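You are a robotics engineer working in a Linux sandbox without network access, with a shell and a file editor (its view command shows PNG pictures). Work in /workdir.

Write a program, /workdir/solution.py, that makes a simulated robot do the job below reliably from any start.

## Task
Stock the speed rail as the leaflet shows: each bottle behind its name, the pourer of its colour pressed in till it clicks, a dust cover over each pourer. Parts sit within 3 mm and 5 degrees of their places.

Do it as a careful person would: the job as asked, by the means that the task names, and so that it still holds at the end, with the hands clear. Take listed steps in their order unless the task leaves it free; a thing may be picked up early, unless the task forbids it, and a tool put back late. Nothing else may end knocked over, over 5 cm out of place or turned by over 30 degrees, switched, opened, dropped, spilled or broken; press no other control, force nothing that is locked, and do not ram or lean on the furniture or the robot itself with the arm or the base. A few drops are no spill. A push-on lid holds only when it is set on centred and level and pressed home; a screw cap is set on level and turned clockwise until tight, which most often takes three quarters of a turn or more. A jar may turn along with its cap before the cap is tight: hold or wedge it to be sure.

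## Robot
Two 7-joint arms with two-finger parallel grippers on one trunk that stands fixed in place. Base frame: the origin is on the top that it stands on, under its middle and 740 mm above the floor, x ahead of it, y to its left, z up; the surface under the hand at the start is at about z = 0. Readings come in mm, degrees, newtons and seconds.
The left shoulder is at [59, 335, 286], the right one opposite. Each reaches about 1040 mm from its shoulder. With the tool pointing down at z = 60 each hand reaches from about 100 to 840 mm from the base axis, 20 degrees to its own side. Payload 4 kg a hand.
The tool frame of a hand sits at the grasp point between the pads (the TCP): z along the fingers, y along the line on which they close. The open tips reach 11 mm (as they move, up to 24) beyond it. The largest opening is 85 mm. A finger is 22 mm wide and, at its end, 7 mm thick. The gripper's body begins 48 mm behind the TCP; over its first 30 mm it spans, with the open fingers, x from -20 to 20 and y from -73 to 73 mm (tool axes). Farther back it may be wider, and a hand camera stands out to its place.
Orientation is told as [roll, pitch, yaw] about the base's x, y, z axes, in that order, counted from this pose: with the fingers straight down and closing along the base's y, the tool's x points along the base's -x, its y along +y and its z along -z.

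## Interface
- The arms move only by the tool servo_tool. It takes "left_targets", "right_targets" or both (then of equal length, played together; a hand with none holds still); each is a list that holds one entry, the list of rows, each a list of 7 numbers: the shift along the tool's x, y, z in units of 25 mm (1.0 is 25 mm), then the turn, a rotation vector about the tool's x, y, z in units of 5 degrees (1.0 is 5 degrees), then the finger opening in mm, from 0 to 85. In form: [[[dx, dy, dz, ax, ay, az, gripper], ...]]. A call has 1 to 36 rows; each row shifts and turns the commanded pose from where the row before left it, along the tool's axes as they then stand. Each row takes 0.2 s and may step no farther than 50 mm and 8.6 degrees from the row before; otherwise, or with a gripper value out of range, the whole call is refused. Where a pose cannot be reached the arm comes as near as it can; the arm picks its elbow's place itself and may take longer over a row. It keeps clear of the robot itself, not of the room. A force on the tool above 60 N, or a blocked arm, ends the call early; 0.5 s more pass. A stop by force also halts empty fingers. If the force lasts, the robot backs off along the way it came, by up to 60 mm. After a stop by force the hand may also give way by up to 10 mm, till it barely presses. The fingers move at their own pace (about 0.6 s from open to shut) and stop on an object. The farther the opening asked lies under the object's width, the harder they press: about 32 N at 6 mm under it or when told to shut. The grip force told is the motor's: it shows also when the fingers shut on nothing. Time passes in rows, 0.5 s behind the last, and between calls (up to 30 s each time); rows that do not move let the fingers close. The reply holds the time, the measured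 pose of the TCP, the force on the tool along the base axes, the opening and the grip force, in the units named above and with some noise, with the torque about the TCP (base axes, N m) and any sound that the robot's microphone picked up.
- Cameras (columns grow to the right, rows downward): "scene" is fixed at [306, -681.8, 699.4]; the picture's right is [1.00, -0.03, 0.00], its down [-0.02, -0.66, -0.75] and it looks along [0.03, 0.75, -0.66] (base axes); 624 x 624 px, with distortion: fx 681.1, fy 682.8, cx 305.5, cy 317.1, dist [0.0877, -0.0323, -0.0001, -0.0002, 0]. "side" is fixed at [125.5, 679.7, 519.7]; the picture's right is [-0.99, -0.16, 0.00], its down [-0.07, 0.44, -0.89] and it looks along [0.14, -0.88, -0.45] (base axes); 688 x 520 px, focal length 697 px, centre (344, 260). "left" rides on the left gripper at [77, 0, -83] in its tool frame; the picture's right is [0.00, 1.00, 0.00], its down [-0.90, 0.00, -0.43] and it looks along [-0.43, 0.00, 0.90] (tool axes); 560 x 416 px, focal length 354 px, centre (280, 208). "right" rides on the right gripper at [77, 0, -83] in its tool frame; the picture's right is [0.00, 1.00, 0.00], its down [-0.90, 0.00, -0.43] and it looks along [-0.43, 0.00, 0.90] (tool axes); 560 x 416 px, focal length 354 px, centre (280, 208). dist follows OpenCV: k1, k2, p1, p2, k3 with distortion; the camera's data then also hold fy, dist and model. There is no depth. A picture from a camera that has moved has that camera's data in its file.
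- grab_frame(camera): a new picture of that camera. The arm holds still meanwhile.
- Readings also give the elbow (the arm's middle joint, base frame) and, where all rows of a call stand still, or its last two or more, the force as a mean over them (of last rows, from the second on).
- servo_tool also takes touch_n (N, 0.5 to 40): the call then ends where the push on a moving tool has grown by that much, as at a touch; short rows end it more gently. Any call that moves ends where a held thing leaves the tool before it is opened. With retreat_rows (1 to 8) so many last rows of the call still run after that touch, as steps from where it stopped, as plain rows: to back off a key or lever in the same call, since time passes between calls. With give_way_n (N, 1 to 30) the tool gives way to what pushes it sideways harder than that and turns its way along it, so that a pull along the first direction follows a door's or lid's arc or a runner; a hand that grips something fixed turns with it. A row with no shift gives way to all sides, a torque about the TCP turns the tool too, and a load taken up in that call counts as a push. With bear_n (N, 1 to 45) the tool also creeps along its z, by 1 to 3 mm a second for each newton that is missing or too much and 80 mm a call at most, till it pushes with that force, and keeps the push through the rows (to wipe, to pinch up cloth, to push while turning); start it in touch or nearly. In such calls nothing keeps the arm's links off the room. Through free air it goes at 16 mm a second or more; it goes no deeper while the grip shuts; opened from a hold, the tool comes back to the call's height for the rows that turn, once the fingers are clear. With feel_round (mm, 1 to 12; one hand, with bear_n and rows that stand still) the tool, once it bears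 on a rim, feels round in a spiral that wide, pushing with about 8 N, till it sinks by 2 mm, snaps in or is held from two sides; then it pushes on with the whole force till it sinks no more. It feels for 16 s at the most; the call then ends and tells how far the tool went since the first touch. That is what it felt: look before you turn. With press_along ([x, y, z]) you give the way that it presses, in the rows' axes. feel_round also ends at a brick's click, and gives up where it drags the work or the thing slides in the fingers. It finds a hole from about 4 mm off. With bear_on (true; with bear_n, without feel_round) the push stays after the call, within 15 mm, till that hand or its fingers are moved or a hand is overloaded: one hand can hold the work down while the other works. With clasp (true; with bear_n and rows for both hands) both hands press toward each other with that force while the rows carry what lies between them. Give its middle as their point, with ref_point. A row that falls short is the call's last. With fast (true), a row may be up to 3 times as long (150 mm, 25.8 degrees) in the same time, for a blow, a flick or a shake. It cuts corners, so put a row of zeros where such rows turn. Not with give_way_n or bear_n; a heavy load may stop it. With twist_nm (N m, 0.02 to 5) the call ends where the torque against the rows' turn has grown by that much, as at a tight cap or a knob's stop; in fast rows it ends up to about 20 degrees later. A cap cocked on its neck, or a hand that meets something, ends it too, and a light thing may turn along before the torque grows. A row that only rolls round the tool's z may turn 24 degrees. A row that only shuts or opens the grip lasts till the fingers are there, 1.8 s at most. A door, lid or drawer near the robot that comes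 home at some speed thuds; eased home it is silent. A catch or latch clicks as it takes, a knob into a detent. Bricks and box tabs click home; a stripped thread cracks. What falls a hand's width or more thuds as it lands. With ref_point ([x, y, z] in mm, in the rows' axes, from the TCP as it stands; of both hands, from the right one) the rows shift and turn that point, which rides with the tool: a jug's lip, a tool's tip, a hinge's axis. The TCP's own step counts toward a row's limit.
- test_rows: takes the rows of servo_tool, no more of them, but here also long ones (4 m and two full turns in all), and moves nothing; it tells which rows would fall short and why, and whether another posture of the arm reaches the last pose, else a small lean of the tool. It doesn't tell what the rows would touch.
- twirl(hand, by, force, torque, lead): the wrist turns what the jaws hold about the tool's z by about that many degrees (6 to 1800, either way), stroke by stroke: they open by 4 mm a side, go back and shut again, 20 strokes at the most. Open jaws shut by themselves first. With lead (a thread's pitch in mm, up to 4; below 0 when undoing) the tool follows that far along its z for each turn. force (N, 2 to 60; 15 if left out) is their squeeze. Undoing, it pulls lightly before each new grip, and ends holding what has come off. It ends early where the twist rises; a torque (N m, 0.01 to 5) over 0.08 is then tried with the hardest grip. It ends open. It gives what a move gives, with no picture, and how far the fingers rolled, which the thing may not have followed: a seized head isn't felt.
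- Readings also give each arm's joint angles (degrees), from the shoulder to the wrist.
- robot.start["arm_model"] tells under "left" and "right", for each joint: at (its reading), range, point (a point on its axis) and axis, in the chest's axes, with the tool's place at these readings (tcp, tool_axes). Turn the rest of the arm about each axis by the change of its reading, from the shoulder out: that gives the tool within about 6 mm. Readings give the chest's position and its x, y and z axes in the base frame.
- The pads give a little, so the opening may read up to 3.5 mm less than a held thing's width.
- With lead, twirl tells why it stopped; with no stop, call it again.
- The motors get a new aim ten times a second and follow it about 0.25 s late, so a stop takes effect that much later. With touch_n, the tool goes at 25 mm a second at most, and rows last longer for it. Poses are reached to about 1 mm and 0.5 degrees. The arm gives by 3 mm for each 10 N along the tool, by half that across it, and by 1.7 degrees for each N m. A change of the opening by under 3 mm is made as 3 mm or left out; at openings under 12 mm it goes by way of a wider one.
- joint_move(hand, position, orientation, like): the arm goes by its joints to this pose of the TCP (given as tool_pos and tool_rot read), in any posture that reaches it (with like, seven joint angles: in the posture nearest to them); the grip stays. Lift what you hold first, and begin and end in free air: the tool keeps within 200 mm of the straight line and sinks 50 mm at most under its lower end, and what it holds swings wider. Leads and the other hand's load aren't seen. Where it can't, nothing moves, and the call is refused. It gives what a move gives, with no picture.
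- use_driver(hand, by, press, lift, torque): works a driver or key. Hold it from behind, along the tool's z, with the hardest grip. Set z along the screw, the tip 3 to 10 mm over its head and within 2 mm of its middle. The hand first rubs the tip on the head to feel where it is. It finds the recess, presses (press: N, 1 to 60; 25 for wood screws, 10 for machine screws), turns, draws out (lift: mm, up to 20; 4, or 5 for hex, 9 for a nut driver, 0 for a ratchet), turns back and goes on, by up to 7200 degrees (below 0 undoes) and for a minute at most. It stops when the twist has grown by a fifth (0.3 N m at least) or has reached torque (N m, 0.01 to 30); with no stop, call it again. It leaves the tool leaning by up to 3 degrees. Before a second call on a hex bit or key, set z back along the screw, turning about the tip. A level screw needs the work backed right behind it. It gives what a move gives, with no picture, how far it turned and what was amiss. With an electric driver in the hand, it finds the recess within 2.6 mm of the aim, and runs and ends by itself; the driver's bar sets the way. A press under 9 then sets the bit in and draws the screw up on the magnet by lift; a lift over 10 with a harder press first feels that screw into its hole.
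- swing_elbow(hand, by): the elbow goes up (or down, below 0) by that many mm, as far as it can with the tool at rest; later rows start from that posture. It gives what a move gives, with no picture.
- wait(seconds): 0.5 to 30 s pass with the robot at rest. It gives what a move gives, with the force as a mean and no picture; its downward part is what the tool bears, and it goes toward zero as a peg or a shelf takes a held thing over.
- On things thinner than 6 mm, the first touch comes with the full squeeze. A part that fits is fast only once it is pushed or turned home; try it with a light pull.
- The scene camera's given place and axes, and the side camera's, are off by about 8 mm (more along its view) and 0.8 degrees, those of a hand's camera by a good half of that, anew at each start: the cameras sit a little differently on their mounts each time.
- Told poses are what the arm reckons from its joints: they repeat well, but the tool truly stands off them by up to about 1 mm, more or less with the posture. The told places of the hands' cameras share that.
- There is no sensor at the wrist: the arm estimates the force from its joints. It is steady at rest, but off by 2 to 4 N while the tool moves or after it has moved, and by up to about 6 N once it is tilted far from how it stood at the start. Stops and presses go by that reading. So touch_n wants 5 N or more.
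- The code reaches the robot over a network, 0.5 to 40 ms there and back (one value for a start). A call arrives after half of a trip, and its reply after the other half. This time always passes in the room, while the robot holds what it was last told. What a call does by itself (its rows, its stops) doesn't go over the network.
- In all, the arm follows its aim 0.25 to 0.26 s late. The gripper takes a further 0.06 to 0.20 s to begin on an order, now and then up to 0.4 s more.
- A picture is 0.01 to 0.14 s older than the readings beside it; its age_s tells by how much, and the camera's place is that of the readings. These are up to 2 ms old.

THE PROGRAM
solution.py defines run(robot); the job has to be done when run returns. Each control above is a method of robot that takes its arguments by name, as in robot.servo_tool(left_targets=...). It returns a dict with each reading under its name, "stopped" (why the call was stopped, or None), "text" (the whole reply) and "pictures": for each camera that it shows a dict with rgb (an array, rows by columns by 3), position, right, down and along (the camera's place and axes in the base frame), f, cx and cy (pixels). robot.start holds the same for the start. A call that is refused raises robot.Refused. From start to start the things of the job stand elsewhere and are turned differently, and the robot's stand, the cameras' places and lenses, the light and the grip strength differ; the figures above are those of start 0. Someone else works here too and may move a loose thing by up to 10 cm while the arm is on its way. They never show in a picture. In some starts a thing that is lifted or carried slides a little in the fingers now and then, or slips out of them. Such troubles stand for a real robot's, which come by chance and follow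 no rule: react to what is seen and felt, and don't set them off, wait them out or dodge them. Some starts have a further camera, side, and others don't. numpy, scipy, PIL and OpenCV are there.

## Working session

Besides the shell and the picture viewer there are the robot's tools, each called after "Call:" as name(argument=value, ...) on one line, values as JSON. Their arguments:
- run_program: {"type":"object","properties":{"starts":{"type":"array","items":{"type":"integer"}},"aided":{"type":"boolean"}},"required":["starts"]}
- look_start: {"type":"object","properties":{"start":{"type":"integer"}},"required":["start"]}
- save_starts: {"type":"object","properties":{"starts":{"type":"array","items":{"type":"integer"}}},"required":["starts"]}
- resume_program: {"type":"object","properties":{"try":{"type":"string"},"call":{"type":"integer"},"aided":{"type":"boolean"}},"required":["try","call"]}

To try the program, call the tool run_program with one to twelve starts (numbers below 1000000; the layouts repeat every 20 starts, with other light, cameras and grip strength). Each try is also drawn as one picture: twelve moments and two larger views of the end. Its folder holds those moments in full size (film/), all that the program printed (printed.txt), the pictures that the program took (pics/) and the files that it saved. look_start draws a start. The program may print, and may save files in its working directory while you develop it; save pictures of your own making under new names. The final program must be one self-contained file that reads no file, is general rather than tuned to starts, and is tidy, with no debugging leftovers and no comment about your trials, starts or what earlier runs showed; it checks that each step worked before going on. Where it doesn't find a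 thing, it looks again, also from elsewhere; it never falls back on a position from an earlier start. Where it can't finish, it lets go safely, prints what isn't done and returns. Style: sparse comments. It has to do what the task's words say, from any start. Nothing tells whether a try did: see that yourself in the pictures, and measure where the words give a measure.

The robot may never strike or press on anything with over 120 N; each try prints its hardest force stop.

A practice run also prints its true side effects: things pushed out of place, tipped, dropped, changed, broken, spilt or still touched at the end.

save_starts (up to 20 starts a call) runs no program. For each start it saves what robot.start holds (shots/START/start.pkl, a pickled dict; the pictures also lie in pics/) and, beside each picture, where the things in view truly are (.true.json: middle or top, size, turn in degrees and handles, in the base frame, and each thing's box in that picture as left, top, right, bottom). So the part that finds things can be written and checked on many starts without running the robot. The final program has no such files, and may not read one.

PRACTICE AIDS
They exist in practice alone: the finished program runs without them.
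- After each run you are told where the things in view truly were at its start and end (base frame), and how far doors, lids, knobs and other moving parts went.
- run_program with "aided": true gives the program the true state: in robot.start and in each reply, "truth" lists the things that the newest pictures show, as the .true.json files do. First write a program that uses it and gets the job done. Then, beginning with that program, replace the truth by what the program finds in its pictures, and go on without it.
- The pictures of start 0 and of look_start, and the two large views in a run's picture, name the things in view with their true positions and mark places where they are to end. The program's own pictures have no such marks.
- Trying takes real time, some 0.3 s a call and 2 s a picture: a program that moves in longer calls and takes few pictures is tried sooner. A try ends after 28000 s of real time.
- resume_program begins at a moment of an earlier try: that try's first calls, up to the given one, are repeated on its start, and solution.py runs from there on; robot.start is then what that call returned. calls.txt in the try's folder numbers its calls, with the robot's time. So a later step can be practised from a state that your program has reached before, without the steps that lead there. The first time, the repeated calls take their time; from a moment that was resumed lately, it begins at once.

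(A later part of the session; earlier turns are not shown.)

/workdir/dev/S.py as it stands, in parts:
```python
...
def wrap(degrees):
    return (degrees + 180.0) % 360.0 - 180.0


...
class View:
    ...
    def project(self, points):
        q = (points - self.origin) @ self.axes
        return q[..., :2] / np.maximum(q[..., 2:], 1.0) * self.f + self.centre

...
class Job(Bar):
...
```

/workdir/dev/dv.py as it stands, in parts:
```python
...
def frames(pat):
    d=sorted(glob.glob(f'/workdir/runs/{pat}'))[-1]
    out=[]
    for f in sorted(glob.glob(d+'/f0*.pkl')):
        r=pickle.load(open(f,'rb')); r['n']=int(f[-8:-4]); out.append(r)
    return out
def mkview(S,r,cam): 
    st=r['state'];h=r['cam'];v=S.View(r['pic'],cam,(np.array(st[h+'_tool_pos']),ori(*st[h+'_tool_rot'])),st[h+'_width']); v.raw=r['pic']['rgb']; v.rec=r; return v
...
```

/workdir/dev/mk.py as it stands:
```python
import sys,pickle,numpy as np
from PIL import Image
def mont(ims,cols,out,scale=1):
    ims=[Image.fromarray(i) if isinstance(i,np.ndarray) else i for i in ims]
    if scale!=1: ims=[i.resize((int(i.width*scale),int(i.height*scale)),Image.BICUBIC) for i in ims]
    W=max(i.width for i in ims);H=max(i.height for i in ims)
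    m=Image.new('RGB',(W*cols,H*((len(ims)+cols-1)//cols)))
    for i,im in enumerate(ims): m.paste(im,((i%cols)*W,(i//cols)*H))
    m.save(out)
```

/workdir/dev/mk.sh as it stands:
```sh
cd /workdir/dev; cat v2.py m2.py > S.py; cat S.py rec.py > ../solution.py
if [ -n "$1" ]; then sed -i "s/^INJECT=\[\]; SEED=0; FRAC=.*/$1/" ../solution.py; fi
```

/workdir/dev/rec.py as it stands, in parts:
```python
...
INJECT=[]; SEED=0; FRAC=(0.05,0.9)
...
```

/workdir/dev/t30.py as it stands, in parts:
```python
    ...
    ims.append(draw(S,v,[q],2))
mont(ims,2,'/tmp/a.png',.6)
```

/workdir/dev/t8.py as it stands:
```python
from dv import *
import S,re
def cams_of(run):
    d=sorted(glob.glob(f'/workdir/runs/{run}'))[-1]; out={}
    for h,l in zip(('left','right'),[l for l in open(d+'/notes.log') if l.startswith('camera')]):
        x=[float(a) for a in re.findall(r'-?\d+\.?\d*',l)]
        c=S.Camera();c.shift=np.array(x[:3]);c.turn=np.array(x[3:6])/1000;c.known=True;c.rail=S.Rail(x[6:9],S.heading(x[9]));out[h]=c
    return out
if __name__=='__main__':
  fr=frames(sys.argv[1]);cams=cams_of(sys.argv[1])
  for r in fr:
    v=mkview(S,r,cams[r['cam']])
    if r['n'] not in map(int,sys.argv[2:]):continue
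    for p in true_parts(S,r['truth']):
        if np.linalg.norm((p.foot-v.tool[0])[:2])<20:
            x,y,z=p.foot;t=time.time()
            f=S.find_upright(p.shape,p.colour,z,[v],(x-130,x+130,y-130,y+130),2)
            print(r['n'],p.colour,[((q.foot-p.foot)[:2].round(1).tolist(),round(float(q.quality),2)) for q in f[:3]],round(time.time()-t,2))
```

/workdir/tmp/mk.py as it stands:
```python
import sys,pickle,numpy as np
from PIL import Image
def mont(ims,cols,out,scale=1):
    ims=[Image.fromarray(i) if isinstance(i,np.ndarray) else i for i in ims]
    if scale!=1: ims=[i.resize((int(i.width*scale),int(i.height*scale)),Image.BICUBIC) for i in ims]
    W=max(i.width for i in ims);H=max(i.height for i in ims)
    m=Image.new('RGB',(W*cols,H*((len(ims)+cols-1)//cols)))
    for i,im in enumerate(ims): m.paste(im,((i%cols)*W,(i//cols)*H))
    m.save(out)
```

Call:
run_program(starts=[45,49,38,42], aided=true)

```text
start 45: the program ran to its end; ended at 394 s after 209 calls; force stops 0; side effects: none; picture: runs/015_start45/film.png
truly, at the start (base frame, mm): green house bottle middle [400.0, -193.0, 75.0], turned -130.0 degrees; dust cover middle [499.0, 221.0, 32.0], turned -78.0 degrees; yellow house bottle middle [248.0, 343.0, 75.0], turned 68.0 degrees; dust cover middle [494.0, 157.0, 32.0], turned 118.0 degrees; orange house bottle middle [205.0, -113.0, 75.0], turned -62.0 degrees; dust cover middle [512.0, 88.0, 32.0], turned -101.0 degrees; purple house bottle middle [479.0, 359.0, 75.0], turned -49.0 degrees; dust cover middle [505.0, -68.0, 32.0], turned -65.0 degrees; green pourer middle [231.0, 77.0, 49.0], turned -42.0 degrees; yellow pourer middle [212.0, 207.0, 49.0], turned 23.0 degrees; orange pourer middle [240.0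, 11.0, 49.0], turned 88.0 degrees; purple pourer middle [221.0, 142.0, 49.0], turned 153.0 degrees; purple straw middle [415.0, 475.0, 88.0], turned -90.0 degrees; purple straw middle [370.0, 475.0, 88.0], turned -90.0 degrees; purple straw middle [325.0, 475.0, 88.0], turned -90.0 degrees; ice cone middle [480.0, 580.0, 54.0], turned 50.0 degrees
truly, at the end (base frame, mm): green house bottle middle [361.0, 210.0, 79.0], turned -130.0 degrees; dust cover middle [361.0, 210.0, 189.0], turned -78.0 degrees; yellow house bottle middle [360.0, 130.0, 79.0], turned 54.0 degrees; dust cover middle [360.0, 129.0, 189.0], turned 117.0 degrees; orange house bottle middle [360.0, 50.0, 79.0], turned -62.0 degrees; dust cover middle [360.0, 49.0, 189.0], turned -102.0 degrees; purple house bottle middle [359.0, -30.0, 79.0], turned -51.0 degrees; dust cover middle [360.0, -30.0, 189.0], turned -66.0 degrees; green pourer middle [361.0, 210.0, 173.0], turned -89.0 degrees; yellow pourer middle [360.0, 130.0, 173.0], turned -89.0 degrees; orange pourer middle [360.0, 50.0, 173.0], turned -91.0 degrees; purple pourer middle [359.0, -30.0, 173.0], turned -91.0 degrees; purple straw middle [325.0, 475.0, 88.0], turned -90.0 degrees; purple straw middle [370.0, 475.0, 88.0], turned -90.0 degrees; purple straw middle [415.0, 475.0, 88.0], turned -90.0 degrees; ice cone middle [300.0, 580.0, 54.0], turned -90.0 degrees

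start 49: the program ran to its end; ended at 393 s after 206 calls; force stops 0; side effects: none; picture: runs/015_start49/film.png
truly, at the start (base frame, mm): green house bottle middle [369.0, -154.0, 75.0], turned 157.0 degrees; dust cover middle [437.0, 240.0, 32.0], turned -72.0 degrees; yellow house bottle middle [219.0, 328.0, 75.0], turned -57.0 degrees; dust cover middle [443.0, 93.0, 32.0], turned -80.0 degrees; orange house bottle middle [149.0, -160.0, 75.0], turned -113.0 degrees; dust cover middle [442.0, 29.0, 32.0], turned 93.0 degrees; purple house bottle middle [442.0, 315.0, 75.0], turned -78.0 degrees; dust cover middle [411.0, -64.0, 32.0], turned -66.0 degrees; green pourer middle [169.0, 70.0, 49.0], turned -58.0 degrees; yellow pourer middle [188.0, 201.0, 49.0], turned 7.0 degrees; orange pourer middle [160.0, 5.0, 49.0], turned 72.0 degrees; purple pourer middle [179.0, 136.0, 49.0], turned 137.0 degrees; purple straw middle [365.0, 475.0, 88.0], turned -90.0 degrees; purple straw middle [320.0, 475.0, 88.0], turned -90.0 degrees; purple straw middle [275.0, 475.0, 88.0], turned -90.0 degrees; ice cone middle [430.0, 580.0, 54.0], turned 50.0 degrees
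truly, at the end (base frame, mm): green house bottle middle [310.0, 208.0, 79.0], turned 157.0 degrees; dust cover middle [310.0, 209.0, 189.0], turned -102.0 degrees; yellow house bottle middle [311.0, 129.0, 79.0], turned -56.0 degrees; dust cover middle [311.0, 129.0, 189.0], turned -79.0 degrees; orange house bottle middle [309.0, 49.0, 79.0], turned -114.0 degrees; dust cover middle [309.0, 48.0, 189.0], turned 93.0 degrees; purple house bottle middle [309.0, -30.0, 79.0], turned -78.0 degrees; dust cover middle [308.0, -30.0, 189.0], turned -66.0 degrees; green pourer middle [310.0, 208.0, 173.0], turned -89.0 degrees; yellow pourer middle [311.0, 129.0, 173.0], turned -90.0 degrees; orange pourer middle [309.0, 49.0, 173.0], turned -89.0 degrees; purple pourer middle [309.0, -30.0, 173.0], turned -89.0 degrees; purple straw middle [275.0, 475.0, 88.0], turned -90.0 degrees; purple straw middle [320.0, 475.0, 88.0], turned -90.0 degrees; purple straw middle [365.0, 475.0, 88.0], turned -90.0 degrees; ice cone middle [250.0, 580.0, 54.0], turned -90.0 degrees

start 38: the program ran to its end; ended at 378 s after 207 calls; force stops 0; side effects: none; picture: runs/015_start38/film.png
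truly, at the start (base frame, mm): green house bottle middle [462.0, -277.0, 75.0], turned -168.0 degrees; dust cover middle [477.0, 144.0, 32.0], turned -84.0 degrees; yellow house bottle middle [276.0, 260.0, 75.0], turned -105.0 degrees; dust cover middle [449.0, 75.0, 32.0], turned -102.0 degrees; orange house bottle middle [223.0, -208.0, 75.0], turned -57.0 degrees; dust cover middle [453.0, -66.0, 32.0], turned 171.0 degrees; purple house bottle middle [391.0, 257.0, 75.0], turned -120.0 degrees; dust cover middle [453.0, -161.0, 32.0], turned -102.0 degrees; green pourer middle [246.0, 27.0, 49.0], turned -52.0 degrees; yellow pourer middle [250.0, 159.0, 49.0], turned 13.0 degrees; orange pourer middle [244.0, -39.0, 49.0], turned 78.0 degrees; purple pourer middle [248.0, 93.0, 49.0], turned 143.0 degrees; purple straw middle [370.0, 375.0, 88.0], turned -90.0 degrees; purple straw middle [415.0, 375.0, 88.0], turned -90.0 degrees; purple straw middle [325.0, 375.0, 88.0], turned -90.0 degrees; straw block middle [370.0, 375.0, 24.0], turned 0.0 degrees
truly, at the end (base frame, mm): green house bottle middle [360.0, 109.0, 79.0], turned -168.0 degrees; dust cover middle [360.0, 109.0, 189.0], turned -98.0 degrees; yellow house bottle middle [359.0, 29.0, 79.0], turned -105.0 degrees; dust cover middle [359.0, 29.0, 189.0], turned -102.0 degrees; orange house bottle middle [359.0, -49.0, 79.0], turned -56.0 degrees; dust cover middle [359.0, -49.0, 189.0], turned 171.0 degrees; purple house bottle middle [359.0, -131.0, 79.0], turned -120.0 degrees; dust cover middle [358.0, -131.0, 189.0], turned -87.0 degrees; green pourer middle [360.0, 109.0, 173.0], turned -89.0 degrees; yellow pourer middle [359.0, 29.0, 173.0], turned -92.0 degrees; orange pourer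 middle [359.0, -49.0, 173.0], turned -90.0 degrees; purple pourer middle [359.0, -131.0, 173.0], turned -91.0 degrees; purple straw middle [325.0, 375.0, 88.0], turned -90.0 degrees; purple straw middle [370.0, 375.0, 88.0], turned -90.0 degrees; ice cone middle [300.0, 480.0, 54.0], turned -90.0 degrees; purple straw middle [415.0, 375.0, 88.0], turned -90.0 degrees

start 42: the program ran to its end; ended at 375 s after 209 calls; force stops 0; side effects: none; picture: runs/015_start42/film.png
truly, at the start (base frame, mm): green house bottle middle [481.0, -227.0, 75.0], turned -118.0 degrees; dust cover middle [457.0, 123.0, 32.0], turned 171.0 degrees; yellow house bottle middle [319.0, 233.0, 75.0], turned -123.0 degrees; dust cover middle [471.0, 16.0, 32.0], turned 131.0 degrees; orange house bottle middle [188.0, -150.0, 75.0], turned -108.0 degrees; dust cover middle [459.0, -66.0, 32.0], turned -74.0 degrees; purple house bottle middle [475.0, 203.0, 75.0], turned -115.0 degrees; dust cover middle [500.0, -156.0, 32.0], turned -87.0 degrees; green pourer middle [207.0, 11.0, 49.0], turned -67.0 degrees; yellow pourer middle [245.0, 137.0, 49.0], turned -2.0 degrees; orange pourer middle [188.0, -53.0, 49.0], turned 63.0 degrees; purple pourer middle [226.0, 74.0, 49.0], turned 128.0 degrees; purple straw middle [415.0, 375.0, 88.0], turned -90.0 degrees; purple straw middle [370.0, 375.0, 88.0], turned -90.0 degrees; purple straw middle [325.0, 375.0, 88.0], turned -90.0 degrees; leaflet middle [635.0, 15.0, 133.0], turned -91.0 degrees
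truly, at the end (base frame, mm): green house bottle middle [360.0, 109.0, 79.0], turned -120.0 degrees; dust cover middle [360.0, 110.0, 189.0], turned 170.0 degrees; yellow house bottle middle [359.0, 29.0, 79.0], turned -126.0 degrees; dust cover middle [359.0, 30.0, 189.0], turned 132.0 degrees; orange house bottle middle [359.0, -49.0, 79.0], turned -107.0 degrees; dust cover middle [359.0, -48.0, 189.0], turned -74.0 degrees; purple house bottle middle [359.0, -130.0, 79.0], turned -115.0 degrees; dust cover middle [359.0, -130.0, 189.0], turned -88.0 degrees; green pourer middle [360.0, 109.0, 173.0], turned -90.0 degrees; yellow pourer middle [359.0, 29.0, 173.0], turned -91.0 degrees; orange pourer middle [359.0, -49.0, 173.0], turned -89.0 degrees; purple pourer middle [359.0, -130.0, 173.0], turned -89.0 degrees; purple straw middle [325.0, 375.0, 88.0], turned -90.0 degrees; purple straw middle [370.0, 375.0, 88.0], turned -90.0 degrees; purple straw middle [415.0, 375.0, 88.0], turned -90.0 degrees; straw block middle [370.0, 375.0, 24.0], turned 0.0 degrees
```

```bash
cd /workdir/dev; for r in 015_start45 015_start49 015_start38 015_start42; do grep -E "spout|trouble|last" ../runs/$r/notes.log | tr '\n' '|'; echo; cat ../runs/$r/printed.txt; done; python ev.py '015*'; ls ../runs/015_start45/film
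```

```text
spout -0.99|spout -0.99|spout 1.01|spout 1.01|last look 0.94 0.94 0.81 0.86|last look|
spout -0.02|spout -1.02|spout -1.02|spout -2.02|last look 0.82 0.83 0.91 0.94|last look|
spout 0.0|spout 0.87|spout 1.0|spout 1.87|last look 0.93 0.83 0.77 0.92|last look|
spout 1.01|spout -0.99|spout 0.19|spout -0.99|last look 0.98 0.83 0.79 0.78|last look|
015_start38 
015_start42 
015_start45 
015_start49 
00_0s.png
01_29s.png
02_56s.png
03_87s.png
04_109s.png
05_134s.png
06_162s.png
07_194s.png
08_234s.png
09_300s.png
10_355s.png
11_394s.png
```

View /workdir/runs/015_start45/film.png

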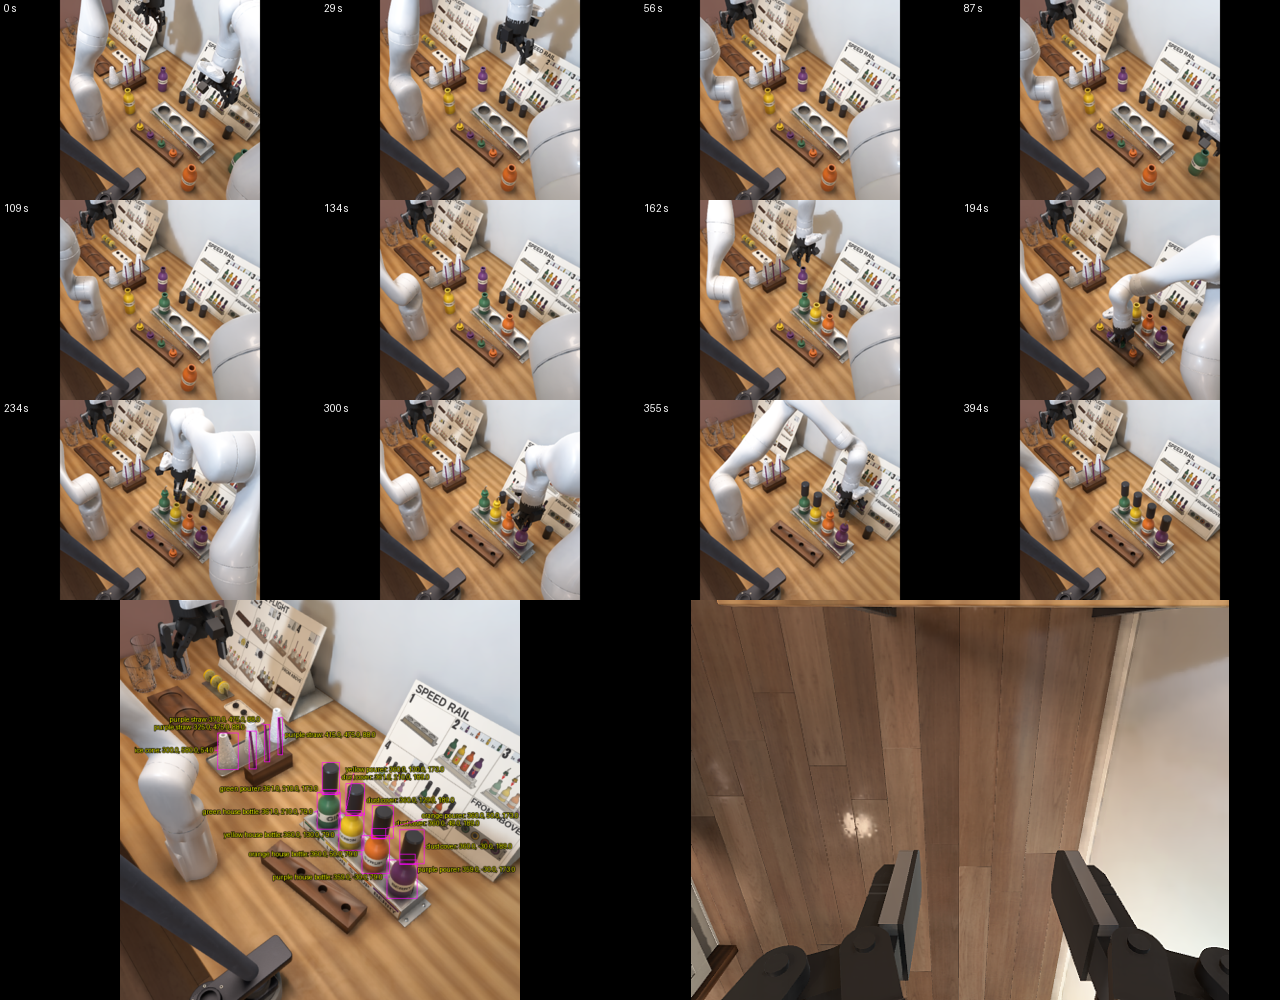

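```bash
cd /workdir/dev; cat >> rec.py <<'E'
_se=Job.spout_error
def _se2(s,arm,key,view):
    e=_se(s,arm,key,view)
    if 'twist' in INJECT and s.parts[key].foot[2]<100: e=wrap(e+dict(green=15,yellow=-80,orange=170,purple=-7)[key[1]])
    return e
Job.spout_error=_se2
E
sh mk.sh "INJECT=['bottle','pourer','dust cover','twist']; SEED=0; FRAC=(0.1,0.3)"
cat > end.py <<'E'
from dv import *
import os
for d in sorted(glob.glob('/workdir/runs/'+sys.argv[1])):
    print(os.path.basename(d),open(d+'/printed.txt').read().strip()[:300])
    L=[l.strip() for l in open(d+'/notes.log')]
    out=[]
    for l in L:
        if l.startswith('=='):cur=l[3:]
        elif l.startswith(('INJ','trouble','spot')) or l.startswith('spout') and abs(float(l.split()[1]))>3.2 or l.startswith('plan') and l.endswith(('True','False')):
            if cur: out.append('\n  ['+cur+']');cur=''
            out.append(l.replace('.0,',',').replace('.0]',']').replace(', ',',')[:110]+' |')
    print(*out)
E
```

```text
(no output)
```

Call:
run_program(starts=[44,48,23,27], aided=true)

```text
start 44: the program ran to its end; ended at 1105 s after 506 calls; force stops 0; side effects: none; picture: runs/016_start44/film.png
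truly, at the start (base frame, mm): green house bottle middle [374.0, -161.0, 75.0], turned 33.0 degrees; dust cover middle [420.0, 232.0, 32.0], turned -55.0 degrees; yellow house bottle middle [246.0, 315.0, 75.0], turned -71.0 degrees; dust cover middle [427.0, 121.0, 32.0], turned -76.0 degrees; orange house bottle middle [223.0, -152.0, 75.0], turned -70.0 degrees; dust cover middle [406.0, 60.0, 32.0], turned 3.0 degrees; purple house bottle middle [416.0, 368.0, 75.0], turned -122.0 degrees; dust cover middle [430.0, -11.0, 32.0], turned -87.0 degrees; green pourer middle [203.0, 88.0, 49.0], turned -46.0 degrees; yellow pourer middle [194.0, 220.0, 49.0], turned 19.0 degrees; orange pourer middle [208.0, 22.0, 49.0], turned 84.0 degrees; purple pourer middle [199.0, 154.0, 49.0], turned 149.0 degrees; purple straw middle [365.0, 475.0, 88.0], turned -90.0 degrees; purple straw middle [320.0, 475.0, 88.0], turned -90.0 degrees; purple straw middle [275.0, 475.0, 88.0], turned -90.0 degrees; ice cone middle [430.0, 580.0, 54.0], turned 50.0 degrees
truly, at the end (base frame, mm): green house bottle middle [309.0, 211.0, 79.0], turned 18.0 degrees; dust cover middle [310.0, 211.0, 189.0], turned 6.0 degrees; yellow house bottle middle [309.0, 130.0, 79.0], turned -81.0 degrees; dust cover middle [401.0, 46.0, 17.0], turned -165.0 degrees; orange house bottle middle [309.0, 51.0, 79.0], turned 120.0 degrees; dust cover middle [465.0, 29.0, 17.0], turned 30.0 degrees; purple house bottle middle [310.0, -30.0, 79.0], turned -117.0 degrees; dust cover middle [311.0, -30.0, 189.0], turned -87.0 degrees; green pourer middle [309.0, 211.0, 173.0], turned -91.0 degrees; yellow pourer middle [309.0, 130.0, 173.0], turned -90.0 degrees; orange pourer middle [309.0, 51.0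, 173.0], turned -90.0 degrees; purple pourer middle [310.0, -30.0, 173.0], turned -90.0 degrees; purple straw middle [275.0, 475.0, 88.0], turned -90.0 degrees; purple straw middle [320.0, 475.0, 88.0], turned -90.0 degrees; purple straw middle [365.0, 475.0, 88.0], turned -90.0 degrees; ice cone middle [250.0, 580.0, 54.0], turned -90.0 degrees
Not done: the yellow place from its dust cover on: the right hand was stopped (right hand out of reach, approached as far as the arm can)
Not done: the orange place from its dust cover on: the fingers met something

start 48: the program ran to its end; ended at 642 s after 357 calls; force stops 0; side effects: none; picture: runs/016_start48/film.png
truly, at the start (base frame, mm): green house bottle middle [392.0, -199.0, 75.0], turned -92.0 degrees; dust cover middle [508.0, 166.0, 32.0], turned -96.0 degrees; yellow house bottle middle [325.0, 312.0, 75.0], turned -91.0 degrees; dust cover middle [502.0, 81.0, 32.0], turned 1.0 degrees; orange house bottle middle [264.0, -235.0, 75.0], turned -42.0 degrees; dust cover middle [447.0, -3.0, 32.0], turned -108.0 degrees; purple house bottle middle [473.0, 257.0, 75.0], turned 116.0 degrees; dust cover middle [464.0, -124.0, 32.0], turned 19.0 degrees; green pourer middle [221.0, 62.0, 49.0], turned -56.0 degrees; yellow pourer middle [235.0, 193.0, 49.0], turned 9.0 degrees; orange pourer middle [213.0, -4.0, 49.0], turned 74.0 degrees; purple pourer middle [228.0, 127.0, 49.0], turned 139.0 degrees; purple straw middle [370.0, 425.0, 88.0], turned -90.0 degrees; purple straw middle [415.0, 425.0, 88.0], turned -90.0 degrees; purple straw middle [325.0, 425.0, 88.0], turned -90.0 degrees; straw block middle [370.0, 425.0, 24.0], turned 0.0 degrees
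truly, at the end (base frame, mm): green house bottle middle [360.0, 160.0, 79.0], turned -108.0 degrees; dust cover middle [360.0, 160.0, 189.0], turned -97.0 degrees; yellow house bottle middle [359.0, 79.0, 79.0], turned -10.0 degrees; dust cover middle [359.0, 80.0, 189.0], turned -29.0 degrees; orange house bottle middle [359.0, 1.0, 79.0], turned 147.0 degrees; dust cover middle [537.0, -5.0, 32.0], turned -68.0 degrees; purple house bottle middle [360.0, -81.0, 79.0], turned -139.0 degrees; dust cover middle [360.0, -81.0, 189.0], turned 19.0 degrees; green pourer middle [360.0, 160.0, 173.0], turned -90.0 degrees; yellow pourer middle [359.0, 79.0, 173.0], turned -89.0 degrees; orange pourer middle [359.0, 1.0, 173.0], turned -89.0 degrees; purple pourer middle [360.0, -81.0, 173.0], turned -89.0 degrees; purple straw middle [325.0, 427.0, 88.0], turned -86.0 degrees; purple straw middle [370.0, 433.0, 88.0], turned -87.0 degrees; purple straw middle [415.0, 433.0, 88.0], turned -87.0 degrees; ice cone middle [300.0, 530.0, 54.0], turned -90.0 degrees
Not done: the orange place from its dust cover on: it was not found

start 23: the program ran to its end; ended at 869 s after 429 calls; force stops 0; side effects: none; picture: runs/016_start23/film.png
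truly, at the start (base frame, mm): green house bottle middle [430.0, -279.0, 75.0], turned -23.0 degrees; dust cover middle [483.0, 135.0, 32.0], turned -120.0 degrees; yellow house bottle middle [201.0, 176.0, 75.0], turned -66.0 degrees; dust cover middle [465.0, 35.0, 32.0], turned -67.0 degrees; orange house bottle middle [283.0, -239.0, 75.0], turned -61.0 degrees; dust cover middle [483.0, -41.0, 32.0], turned 10.0 degrees; purple house bottle middle [416.0, 234.0, 75.0], turned -118.0 degrees; dust cover middle [477.0, -103.0, 32.0], turned -67.0 degrees; green pourer middle [251.0, -43.0, 49.0], turned -50.0 degrees; yellow pourer middle [251.0, 89.0, 49.0], turned 15.0 degrees; orange pourer middle [251.0, -109.0, 49.0], turned 80.0 degrees; purple pourer middle [251.0, 23.0, 49.0], turned 145.0 degrees; purple straw middle [415.0, 375.0, 88.0], turned -90.0 degrees; purple straw middle [370.0, 375.0, 88.0], turned -90.0 degrees; purple straw middle [325.0, 375.0, 88.0], turned -90.0 degrees; straw block middle [370.0, 375.0, 24.0], turned 0.0 degrees
truly, at the end (base frame, mm): green house bottle middle [360.0, 110.0, 79.0], turned -23.0 degrees; dust cover middle [483.0, 135.0, 32.0], turned -120.0 degrees; yellow house bottle middle [360.0, 29.0, 79.0], turned 13.0 degrees; dust cover middle [360.0, 29.0, 189.0], turned -66.0 degrees; orange house bottle middle [360.0, -49.0, 79.0], turned 130.0 degrees; dust cover middle [360.0, -49.0, 189.0], turned 10.0 degrees; purple house bottle middle [361.0, -130.0, 79.0], turned -115.0 degrees; dust cover middle [361.0, -129.0, 189.0], turned 173.0 degrees; green pourer middle [257.0, -56.0, 44.0], turned 23.0 degrees; yellow pourer middle [360.0, 29.0, 173.0], turned -91.0 degrees; orange pourer middle [360.0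, -49.0, 173.0], turned -90.0 degrees; purple pourer middle [361.0, -130.0, 173.0], turned -90.0 degrees; purple straw middle [325.0, 375.0, 88.0], turned -90.0 degrees; purple straw middle [370.0, 375.0, 88.0], turned -90.0 degrees; ice cone middle [300.0, 480.0, 54.0], turned -90.0 degrees; purple straw middle [415.0, 375.0, 88.0], turned -90.0 degrees
Not done: the green place from its pourer on: no hand has room to take it

start 27: the program ran to its end; ended at 1354 s after 636 calls; force stops 0; side effects: none; picture: runs/016_start27/film.png
truly, at the start (base frame, mm): green house bottle middle [394.0, -270.0, 75.0], turned -132.0 degrees; dust cover middle [474.0, 144.0, 32.0], turned -113.0 degrees; yellow house bottle middle [249.0, 221.0, 75.0], turned -100.0 degrees; dust cover middle [453.0, 5.0, 32.0], turned -67.0 degrees; orange house bottle middle [178.0, -200.0, 75.0], turned 152.0 degrees; dust cover middle [476.0, -56.0, 32.0], turned 5.0 degrees; purple house bottle middle [353.0, 234.0, 75.0], turned 56.0 degrees; dust cover middle [452.0, -186.0, 32.0], turned -108.0 degrees; green pourer middle [228.0, -36.0, 49.0], turned -53.0 degrees; yellow pourer middle [236.0, 96.0, 49.0], turned 12.0 degrees; orange pourer middle [224.0, -102.0, 49.0], turned 77.0 degrees; purple pourer middle [232.0, 30.0, 49.0], turned 142.0 degrees; purple straw middle [415.0, 375.0, 88.0], turned -90.0 degrees; purple straw middle [370.0, 375.0, 88.0], turned -90.0 degrees; purple straw middle [325.0, 375.0, 88.0], turned -90.0 degrees; straw block middle [370.0, 375.0, 24.0], turned 0.0 degrees
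truly, at the end (base frame, mm): green house bottle middle [360.0, 109.0, 79.0], turned -147.0 degrees; dust cover middle [360.0, 109.0, 189.0], turned -174.0 degrees; yellow house bottle middle [361.0, 30.0, 79.0], turned -100.0 degrees; dust cover middle [453.0, 5.0, 32.0], turned -67.0 degrees; orange house bottle middle [359.0, -50.0, 79.0], turned 153.0 degrees; dust cover middle [359.0, -50.0, 189.0], turned 20.0 degrees; purple house bottle middle [358.0, -130.0, 79.0], turned 64.0 degrees; dust cover middle [358.0, -129.0, 189.0], turned -109.0 degrees; green pourer middle [360.0, 109.0, 173.0], turned -90.0 degrees; yellow pourer middle [247.0, 90.0, 71.0], turned 35.0 degrees; orange pourer middle [359.0, -50.0, 173.0], turned 80.0 degrees; purple pourer middle [358.0, -130.0, 173.0], turned -89.0 degrees; purple straw middle [325.0, 375.0, 88.0], turned -90.0 degrees; purple straw middle [370.0, 375.0, 88.0], turned -90.0 degrees; ice cone middle [300.0, 480.0, 54.0], turned -90.0 degrees; purple straw middle [415.0, 375.0, 88.0], turned -90.0 degrees
Not done: the yellow place from its pourer on: it does not stay in place
Not done: turning the orange spout along the rail: it was not found
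```

```bash
cd /workdir/dev; python end.py '016*' | cut -c1-1500
```

```text
016_start23 Not done: the green place from its pourer on: no hand has room to take it

  [bottle purple] INJECT 4 | trouble it slipped out of the fingers | spot [411.7,207.8,75] 0 0 0.78 [360.1,-127.9,79] 0 0 0.0 | 
  [pourer green] INJECT 4 | trouble it slipped out of the fingers | spot [270.8,-0.8,40] 0 0 0.47 [363.7,113.1,164] 0 0 0.2 [275.2,-0.6,50.3] 68 -49 0.64 | plan 60.81 right [-0,-7.34,-49.04] [0,-75,-19.04] 49.7 [360.9,109.63,154] False | spot [271.2,3.1,40] 0 0 0.46 [363.9,31,164] 0 0 0.22 [275.6,-1.2,34.8] 152 -61 0.54 | trouble no hand has room to take it | spot [271.5,3.6,40] 0 0 0.46 [364,111.1,164] 0 0 0.2 [270.7,0.9,41.5] 132 166 0.61 | trouble no hand has room to take it | spot [271.4,2.9,40] 0 0 0.45 [364,110.8,164] 0 0 0.2 [274.9,-2.4,46] 115 -54 0.57 | plan 109.73 right [-0,-15.47,-54.36] [0,-40,-174.36] 49.7 [270,-250,17.5] True | spot [271.4,3.7,40] 0 0 0.46 [364.1,110.8,164] 0 0 0.21 [275.7,-1,35.7] 128 11 0.59 | trouble no hand has room to take it | spot [271.8,1.4,40] 0 0 0.46 [364,110.8,164] 0 0 0.2 [276.4,2,49.3] 135 4 0.56 | trouble no hand has room to take it | spot [271.5,3.5,40] 0 0 0.46 [364.1,110.7,164] 0 0 0.2 [275.7,-1.5,46.6] 41 -49 0.57 | plan 37.95 right [-0,-18.8,-49.29] [0,-60,-4.29] 49.7 [360.9,109.63,154] False | spot [271.5,2.6,40] 0 0 0.47 [364,26.7,164] 0 0 0.26 [275.8,-2.8,47.4] 90 -53 0.53 | plan 107.55 right [-0,-20.16,-53.25] [0,-20,-143.25] 49.7 [320,-275,17.5] True | spot [271.6,3,40] 0 0 0.45 [364.3,110,164] 0 0 0.21 [273.4,-1.3,51.6] 117 -69 0.54 | trouble no hand has room to take it | spot [382.5,140.7,40] 0 0 0.6 [364.5,110.4,164] 0 0 0.22 [273.8,-2.3,46.5] 110 -63 0.56 | spot [262.9,-4.9,40] 0 0 0.48 [358.3,105.7,164] 0 0 0.12 [27
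  [pourer yellow] spout 77.7 | 
  [pourer orange] spout -169.85 | 
  [pourer purple] spout 7.7 | 
  [dust cover purple] INJECT 4 | trouble it slipped out of the fingers | spot [242.2,98.1,32] 0 0 0.95 [358.4,109.1,189] 0 0 0.0 | spot [494.8,-47.9,32] 0 0 0.62 [361.8,114,189] 0 0 0.0 [42.3,30.5,35.9] 140 -174 0.35 | spot [472.1,-46.7,32] 0 0 0.29 [357.5,108,189] 0 0 0.0 [492.1,-49.2,17.1] 91 -5 0.66 | plan 87.93 right [-0,0.9,-5.12] [0,0,-110.12] 57.2 [220,200,17.75] True | plan 80.82 right [-0,0.9,-4.85] [0,0,-109.85] 57.2 [220,200,17.75] True | trouble it is not where it was put | spot [243.9,175.3,32] 0 0 0.32 [359.3,105.7,189] 0 0 0.1 [380.3,374,-2.6] 95 2 0.43 | spot [198.2,-143.7,32] 0 0 0.65 [357,108.6,189] 0 0 0.0 [271.8,166.9,48.8] 136 158 0.64 | spot [44.6,-0.9,32] 0 0 0.23 [362.5,-130.6,189] 0 0 0.13 [-52.9,-302,27.1] 138 -153 0.55 | spot [-68.2,-429.8,32] 0 0 0.37 [356.9,105.6,189] 0 0 0.0 [-68.2,-394.7,4.5] 89 -90 0.34 | spot [243.7,178.2,32] 0 0 0.36 [362.5,109.6,189] 0 0 0.0 [249.4,193.4,16.9] 91 70 0.94 | spot [255.7,209.4,32] 0 0 0.33 [361.5,113.7,189] 0 0 0.0 [248.8,190.1,16.6] 90 -110 0.86 | plan 33.4 right [-0,15.48,-110.13] [0,-75,-230.13] 57.2 [359.66,-130.37,157] False | plan 28.84 right [-0,15.48,-110.51] [0,-75,-230.51] 57.2 [359.66,-130.37,157] False | trouble it is not where it was put | spot [294.5,107.5,32] 0 0 0.59 [360.6,-129.6,189] 0 0 0.74 |
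016_start27 Not done: the yellow place from its pourer on: it does not stay in place
Not done: turning the orange spout along the rail: it was not found

  [bottle orange] INJECT 4 | trouble it slipped out of the fingers | spot [219.1,-164.8,75] 0 0 0.8 [360.1,29.7,79] 0 0 0.0 | 
  [pourer green] spout -15.06 | 
  [pourer yellow] INJECT 4 | trouble it slipped out of the fingers | spot [243,94.8,40] 0 0 0.4 [365,27.3,164] 0 0 0.19 [248,94.1,52] 136 40 0.58 | plan 91.97 right [0,5.58,39.87] [0,-40,-200.13] 49.7 [295,-275,17.5] True | plan 86.38 right [0,5.58,43.34] [0,-40,-196.66] 49.7 [295,-275,17.5] True | trouble the fingers met something | spot [243.1,94.1,40] 0 0 0.43 [364.5,27,164] 0 0 0.21 [247.3,94.4,51.6] 137 56 0.61 | plan 77.75 right [-0,-7.44,-124.18] [0,40,-4.18] 49.7 [220,225,17.5] True | spot [399.2,-3.6,40] 0 0 0.51 [364.4,27.3,164] 0 0 0.17 [247.4,94.4,51] 141 50 0.65 | plan 85.23 right [-0,-10.69,-129.74] [0,40,5.26] 49.7 [220,225,17.5] True | spot [398.5,-4.2,40] 0 0 0.44 [364.5,27.3,164] 0 0 0.2 [246.6,95.5,58] 49 82 0.61 | plan 12.07 right [-0,10.99,-98.01] [0,60,-68.01] 49.7 [360.82,30.16,154] False | spot [243.6,94.5,40] 0 0 0.42 [364.4,26.7,164] 0 0 0.2 [243.9,92.1,57] 28 -176 0.6 | plan 38.48 right [0,2.01,4.31] [0,30,-25.69] 49.7 [360.82,30.16,154] False | spot [400.2,-3.2,40] 0 0 0.49 [364.8,27.2,164] 0 0 0.17 [247.1,95.1,52.7] 135 67 0.58 | plan 80.86 right [-0,-4.61,-113.06] [0,40,6.94] 49.7 [220,225,17.5] True | spot [243.5,94.7,40] 0 0 0.42 [364.5,27.3,164] 0 0 0.19 [246.1,90,57] 43 -81 0.6 | plan 24.1 right [-0,-2.26,-81.14] [0,-45,-201.14] 49.7 [360.82,30.16,154] False | spot [466.9,-9.9,40] 0 0 0.47 [364.6,27.2,164] 0 0 0.2 [243.8,92,57.4] 38 -168 0.61 | plan 41.56 right [0,6.77,11.61] [0,45,-33.39] 49.7 [360.82,30.16,154] False | spot [400.2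,-2.8,40] 
  [pourer orange] spout -169.06 | spot [578.6,-5.9,40] 0 0 0.31 [358.1,-48.8,164] 0 0 0.46 [583.2,4.4,26.2] 144 -11 0.32 | spot [327.3,-65.5,40] 0 0 0.24 [357.3,-49,164] 0 0 0.43 [573.2,-12.5,68.1] 164 -126 0.25 | spot [458.7,-56.1,40] 0 0 0.32 [358.9,-49.6,164] 0 0 0.67 | spot [578.7,-5.7,40] 0 0 0.31 [358.2,-48.9,164] 0 0 0.43 [566.2,-11.1,57.2] 132 117 0.36 | spot [311.5,-17,40] 0 0 0.07 [359.2,-45.1,164] 0 0 0.82 | spot [593.3,0.9,40] 0 0 0.21 [359.2,-49.2,164] 0 0 0.4 | spot [356.8,26.2,164] 0 0 0.0 | spot [357.4,28.3,164] 0 0 0.0 | spot [356.8,26.2,164] 0 0 0.0 | 
  [pourer purple] spout 9.48 | 
  [dust cover purple] INJECT 2 | trouble it slipped out of the fingers | spot [453.6,-187.4,32] 0 0 0.6 [360.2,32.4,189] 0 0 0.0 [455.1,-190.8,28.1] 173 -64 0.59 |
016_start44 Not done: the yellow place from its dust cover on: the right hand was stopped (right hand out of reach, approached as far as the arm can)
Not done: the orange place from its dust cover on: the fingers met something

  [bottle yellow] INJECT 5 | trouble it slipped out of the fingers | spot [256.6,314.1,75] 0 0 0.1 [310.3,130.8,79] 0 0 0.0 [242.2,363.1,26.9] 90 103 0.87 | spot [237.9,377,75] 0 0 0.18 [310.6,129.3,79] 0 0 0.0 [240.7,363.6,25.5] 90 103 0.86 | plan 61.07 left [0,-44.79,283.28] [0,45,193.28] 76.0 [470,-175,0] False | plan 58.31 left [0,-44.79,282.99] [0,45,192.99] 76.0 [470,-175,0] False | trouble it is no longer between the fingers | spot [237.4,376.9,75] 0 0 0.2 [310.4,127.1,79] 0 0 0.0 [240.4,363.5,25.2] 90 103 0.87 | plan 64.66 left [0,-44.75,283.3] [0,45,193.3] 76.0 [470,-175,0] False | plan 58.73 left [0,-44.75,283.11] [0,45,193.11] 76.0 [470,-175,0] False | trouble it is no longer between the fingers | spot [248.3,324.2,75] 0 0 0.13 [310.7,129.4,79] 0 0 0.01 [240.5,363.6,25.6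] 90 103 0.86 | plan 64.43 left [0,-44.82,283.24] [0,45,193.24] 76.0 [470,-175,0] False | plan 58.48 left [0,-44.82,283.26] [0,45,193.26] 76.0 [470,-175,0] False | 
  [pourer green] INJECT 2 | trouble it slipped out of the fingers | spot [204.4,89.8,40] 0 0 0.78 [312.5,212.4,164] 0 0 0.24 | spout -16.04 | 
  [pourer yellow] spout 78.96 | 
  [pourer orange] spout -170.04 | 
  [pourer purple] spout 4.96 | 
  [dust cover yellow] INJECT 3 | trouble it slipped out of the fingers | spot [151.7,332.7,32] 0 0 0.4 [310.4,-29.3,189] 0 0 0.06 [408,151.7,16.2] 90 122 0.77 | plan 96.76 left [0,-0.47,122.25] [0,0,122.25] 57.2 [345,-200,17.75] True | plan 97.93 left [0,-20.47,122.08] [0,-20,122.08] 57.2 [170,-150,17.75] True | plan 96.57 left [0,-20.47,122.06] [0,-20,122.06] 57.2 [170,-150,17.75] True | trouble the left hand was stopped (left hand out of reach,approached as far as the arm can) | spot [150.1,307.2,32] 0 0 0.52 [308.9,-30,189] 0 0 0.06 [405.4,151,15.1] 91 122 0.69 | plan 101.61 left [0,-19.28,122.23] [0,-20,122.23] 57.2 [420,300,17.75] True | plan 98.75 left [0,-19.28,122.27] [0,-20,122.27] 57.2 [420,300,17.75] True | trouble it is not where it was put | spot [417,324.7,32] 0 0 0.28 [308,129.4,189] 0 0 0.0 [427.8,306.3,14.6] 90 122 0.77 | plan 58.46 left [0,15.46,122.41] [0,-75,17.41] 57.2 [310.88,129.84,157] False | plan 53.34 left [0,15.46,122.19] [0,-75,17.19] 57.2 [310.88,129.84,157] False | trouble the left hand was stopped (left hand out of reach,approached as far as the arm can) | spot [369.5,493.9,32] 0 0 0.26 [307.7,129.2,189] 0 0 0.0 [427.8,305.5,14.4] 90 122 0.8 | plan 58.58 left [0,15.19,122.42] [0,-75,17.42] 57.2 [310.88,129.84,157] False | plan 53.61 left [0,15.19,122.45] [0,-75,17.45] 57.2 [310.88,129.84,157] False | trouble the left hand was stopped (left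 hand out of reach,approached as far as the arm can) | spot [438.5,295.4,32] 0 0 0.24 [307.6,129.1,189] 0 0
  [dust cover orange] spot [403.3,62.1,32] 0 0 0.24 [309.8,-30.6,189] 0 0 0.02 [371.3,-16.8,41.5] 89 -90 0.35 | spot [306.8,39.8,32] 0 0 0.55 [309.4,130.3,189] 0 0 0.0 [401.1,45.6,16.9] 90 -74 0.67 | plan 60.34 right [-0,30.05,-73.71] [0,-60,1.29] 57.2 [310.81,49.84,157] False | plan 54.87 right [-0,30.05,-73.78] [0,-60,1.22] 57.2 [310.81,49.84,157] False | trouble the fingers met something | spot [402,61,32] 0 0 0.27 [309.2,130.6,189] 0 0 0.0 [402.6,46,15.9] 90 -74 0.58 | plan 58.26 right [-0,29.99,-74.15] [0,-60,0.85] 57.2 [310.81,49.84,157] False | plan 53.06 right [-0,29.99,-74.36] [0,-60,0.64] 57.2 [310.81,49.84,157] False | trouble the fingers met something | spot [400.9,60.2,32] 0 0 0.27 [309.2,130.3,189] 0 0 0.0 [401.7,45.6,16.6] 90 -75 0.56 | plan 60.6 right [-0,29.66,-75.03] [0,-60,-0.03] 57.2 [310.81,49.84,157] False | plan 55.92 right [-0,29.66,-75.31] [0,-60,-0.31] 57.2 [310.81,49.84,157] False | trouble the fingers met something | spot [446.3,40,32] 0 0 0.23 [309.4,130.4,189] 0 0 0.0 [401.6,45.7,15.9] 90 -75 0.58 | plan 60.86 right [-0,29.78,-75.28] [0,-60,-0.28] 57.2 [310.81,49.84,157] False | plan 55.84 right [-0,29.78,-75.38] [0,-60,-0.38] 57.2 [310.81,49.84,157] False | trouble the fingers met something | spot [402.8,60.9,32] 0 0 0.29 [309.4,130.3,189] 0 0 0.0 [401.7,45.6,16] 90 -75 0.6 | plan 60.09 right [-0,29.78,-75.26] [0,-60,-0.26] 57.2 [310.81,49.84,157] False | plan 55.12 right [-0,29.78,-75.4] [0,-60,-0.4] 57.2 [310.81,49.84,157] False | trouble the 
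016_start48 Not done: the orange place from its dust cover on: it was not found

  [bottle purple] INJECT 6 | trouble it slipped out of the fingers | spot [449.7,332.4,75] 0 0 0.15 [359.2,-82.2,79] 0 0 0.0 [478.7,365.2,32.1] 85 160 0.64 | spot [517.4,351.5,75] 0 0 0.16 [363.6,-79.4,79] 0 0 0.0 [480.3,367.9,24.9] 90 156 0.71 | plan 59.56 left [0,-0.32,156] [0,0,171] 76.0 [445,275,27.05] True | plan 55.38 left [0,-0.32,156.26] [0,0,171.26] 76.0 [445,275,27.05] True | plan 40.56 right [-0,45.18,-188.74] [0,-45,-158.74] 76.0 [320,-300,0] False | plan 33.11 right [-0,45.18,-188.82] [0,-45,-158.82] 76.0 [320,-300,0] False | 
  [pourer green] spout -15.92 | 
  [pourer yellow] spout 77.08 | INJECT 2 | spout 65.08 | 
  [pourer orange] spout -170.92 | 
  [pourer purple] spout 8.08 | 
  [dust cover orange] INJECT 4 | trouble it slipped out of the fingers | spot [243.6,233.1,32] 0 0 0.98 [359.1,-80.8,189] 0 0 0.04 | spot [455.6,47.1,32] 0 0 0.98 [360.3,-0.4,189] 0 0 0.0 | spot [203.3,185.6,32] 0 0 0.47 [358,1.1,189] 0 0 0.0 [420.3,-55.8,41] 90 90 0.35 | spot [203.7,219.3,32] 0 0 0.75 [358.8,-81,189] 0 0 0.02 | spot [348.3,106.1,32] 0 0 0.22 [360.1,-0.6,189] 0 0 0.0 [342.9,421.3,13.7] 104 12 0.42 | spot [355.1,-57.7,32] 0 0 0.32 [359.9,1.4,189] 0 0 0.09 [-57,98.9,19.5] 128 130 0.43 | spot [537.4,-1.3,32] 0 0 0.8 [356,-3.1,189] 0 0 0.0 | spot [537,-4.6,32] 0 0 0.49 [359.3,5.1,189] 0 0 0.0 [537.3,-4.3,37.2] 1 -91 0.47 | spot [42.9,-11.8,32] 0 0 0.35 [356,-3.1,189] 0 0 0.0 [241.9,-439.4,32.5] 148 -106 0.44 | spot [538.7,-8.4,32] 0 0 0.59 [362,-0.6,189] 0 0 0.0 [343.3,390.9,67] 139 160 0.31 | trouble it was not found |
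```

```bash
cd /workdir/dev; cat t26.py; python t26.py 016_start23 "green pourer" | awk 'NR>8' | head -24; python t26.py 016_start27 "yellow pourer" | tail -8
```

```text
from dv import *
run,name=sys.argv[1],sys.argv[2];last=None
for r in frames(run):
    h=r['cam'];st=r['state']
    for t in r['truth']:
        if name in t['name']:
            cur=(tuple(t['centre']),t['yaw'],t['tilt'])
            if cur!=last and np.linalg.norm(np.array(t['centre'])[:2]-st[h+'_tool_pos'][:2])<(60 if 'cover' in name else 999): print(r['n'],h[0],*cur,'tool',st[h+'_tool_pos'],st[h+'_tool_rot'][2],st[h+'_width']);last=cur
6 l (236.0, 96.0, 49.0) 12.0 0 tool [300.5, -0.5, 400.2] 89.9 85.3
140 r (246.0, 92.0, 71.0) 35.0 0 tool [252.0, 88.3, 289.2] 135.0 84.8
252 l (248.0, 90.0, 71.0) 35.0 0 tool [257.0, 97.8, 289.9] 14.9 85.3
480 l (247.0, 90.0, 71.0) 35.0 0 tool [360.9, -49.1, 229.1] 18.9 27.6
```

```bash
cd /workdir/dev; python t26.py 016_start23 "green pourer"; cat > t33.py <<'E'
from dv import *
import S
from t8 import cams_of
# crops round a named part: RUN NAME from count
ims=[]
for a in sys.argv[1:]:
  run,name,n0,cnt=a.split(':');cams=cams_of(run);k=0
  for r in frames(run):
    T=[t for t in r['truth'] if name in t['name']]
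    if r['n']<int(n0) or not T or k>=int(cnt):continue
    v=mkview(S,r,cams[r['cam']]);t=min(T,key=lambda t:np.linalg.norm(np.array(t['centre'])[:2]-v.tool[0][:2]))
    c=np.array(t['centre'],float);u=v.project(c);s=np.linalg.norm(c-v.origin)*2.6/354
    M=np.float32([[s,0,160-s*u[0]],[0,s,160-s*u[1]]]);im=cv2.warpAffine(v.raw,M,(320,320),flags=cv2.INTER_CUBIC)
    cv2.putText(im,f"{run[-2:]} {r['n']}",(4,18),0,.6,(255,0,0),2);ims.append(im);k+=1
mont(ims,4,'/tmp/a.png',1)
E
python t33.py "016_start23:green pourer:104:4" "016_start27:yellow pourer:136:4"
```

```text
6 l (251.0, -43.0, 49.0) -50.0 0 tool [300.1, 0.3, 400.4] 90.1 85.2
115 l (284.0, 5.0, 54.0) -91.0 64 tool [292.9, 15.5, 289.4] 15.0 85.2
267 r (257.0, -56.0, 44.0) 23.0 88 tool [359.9, -129.6, 228.6] -122.3 28.0
```

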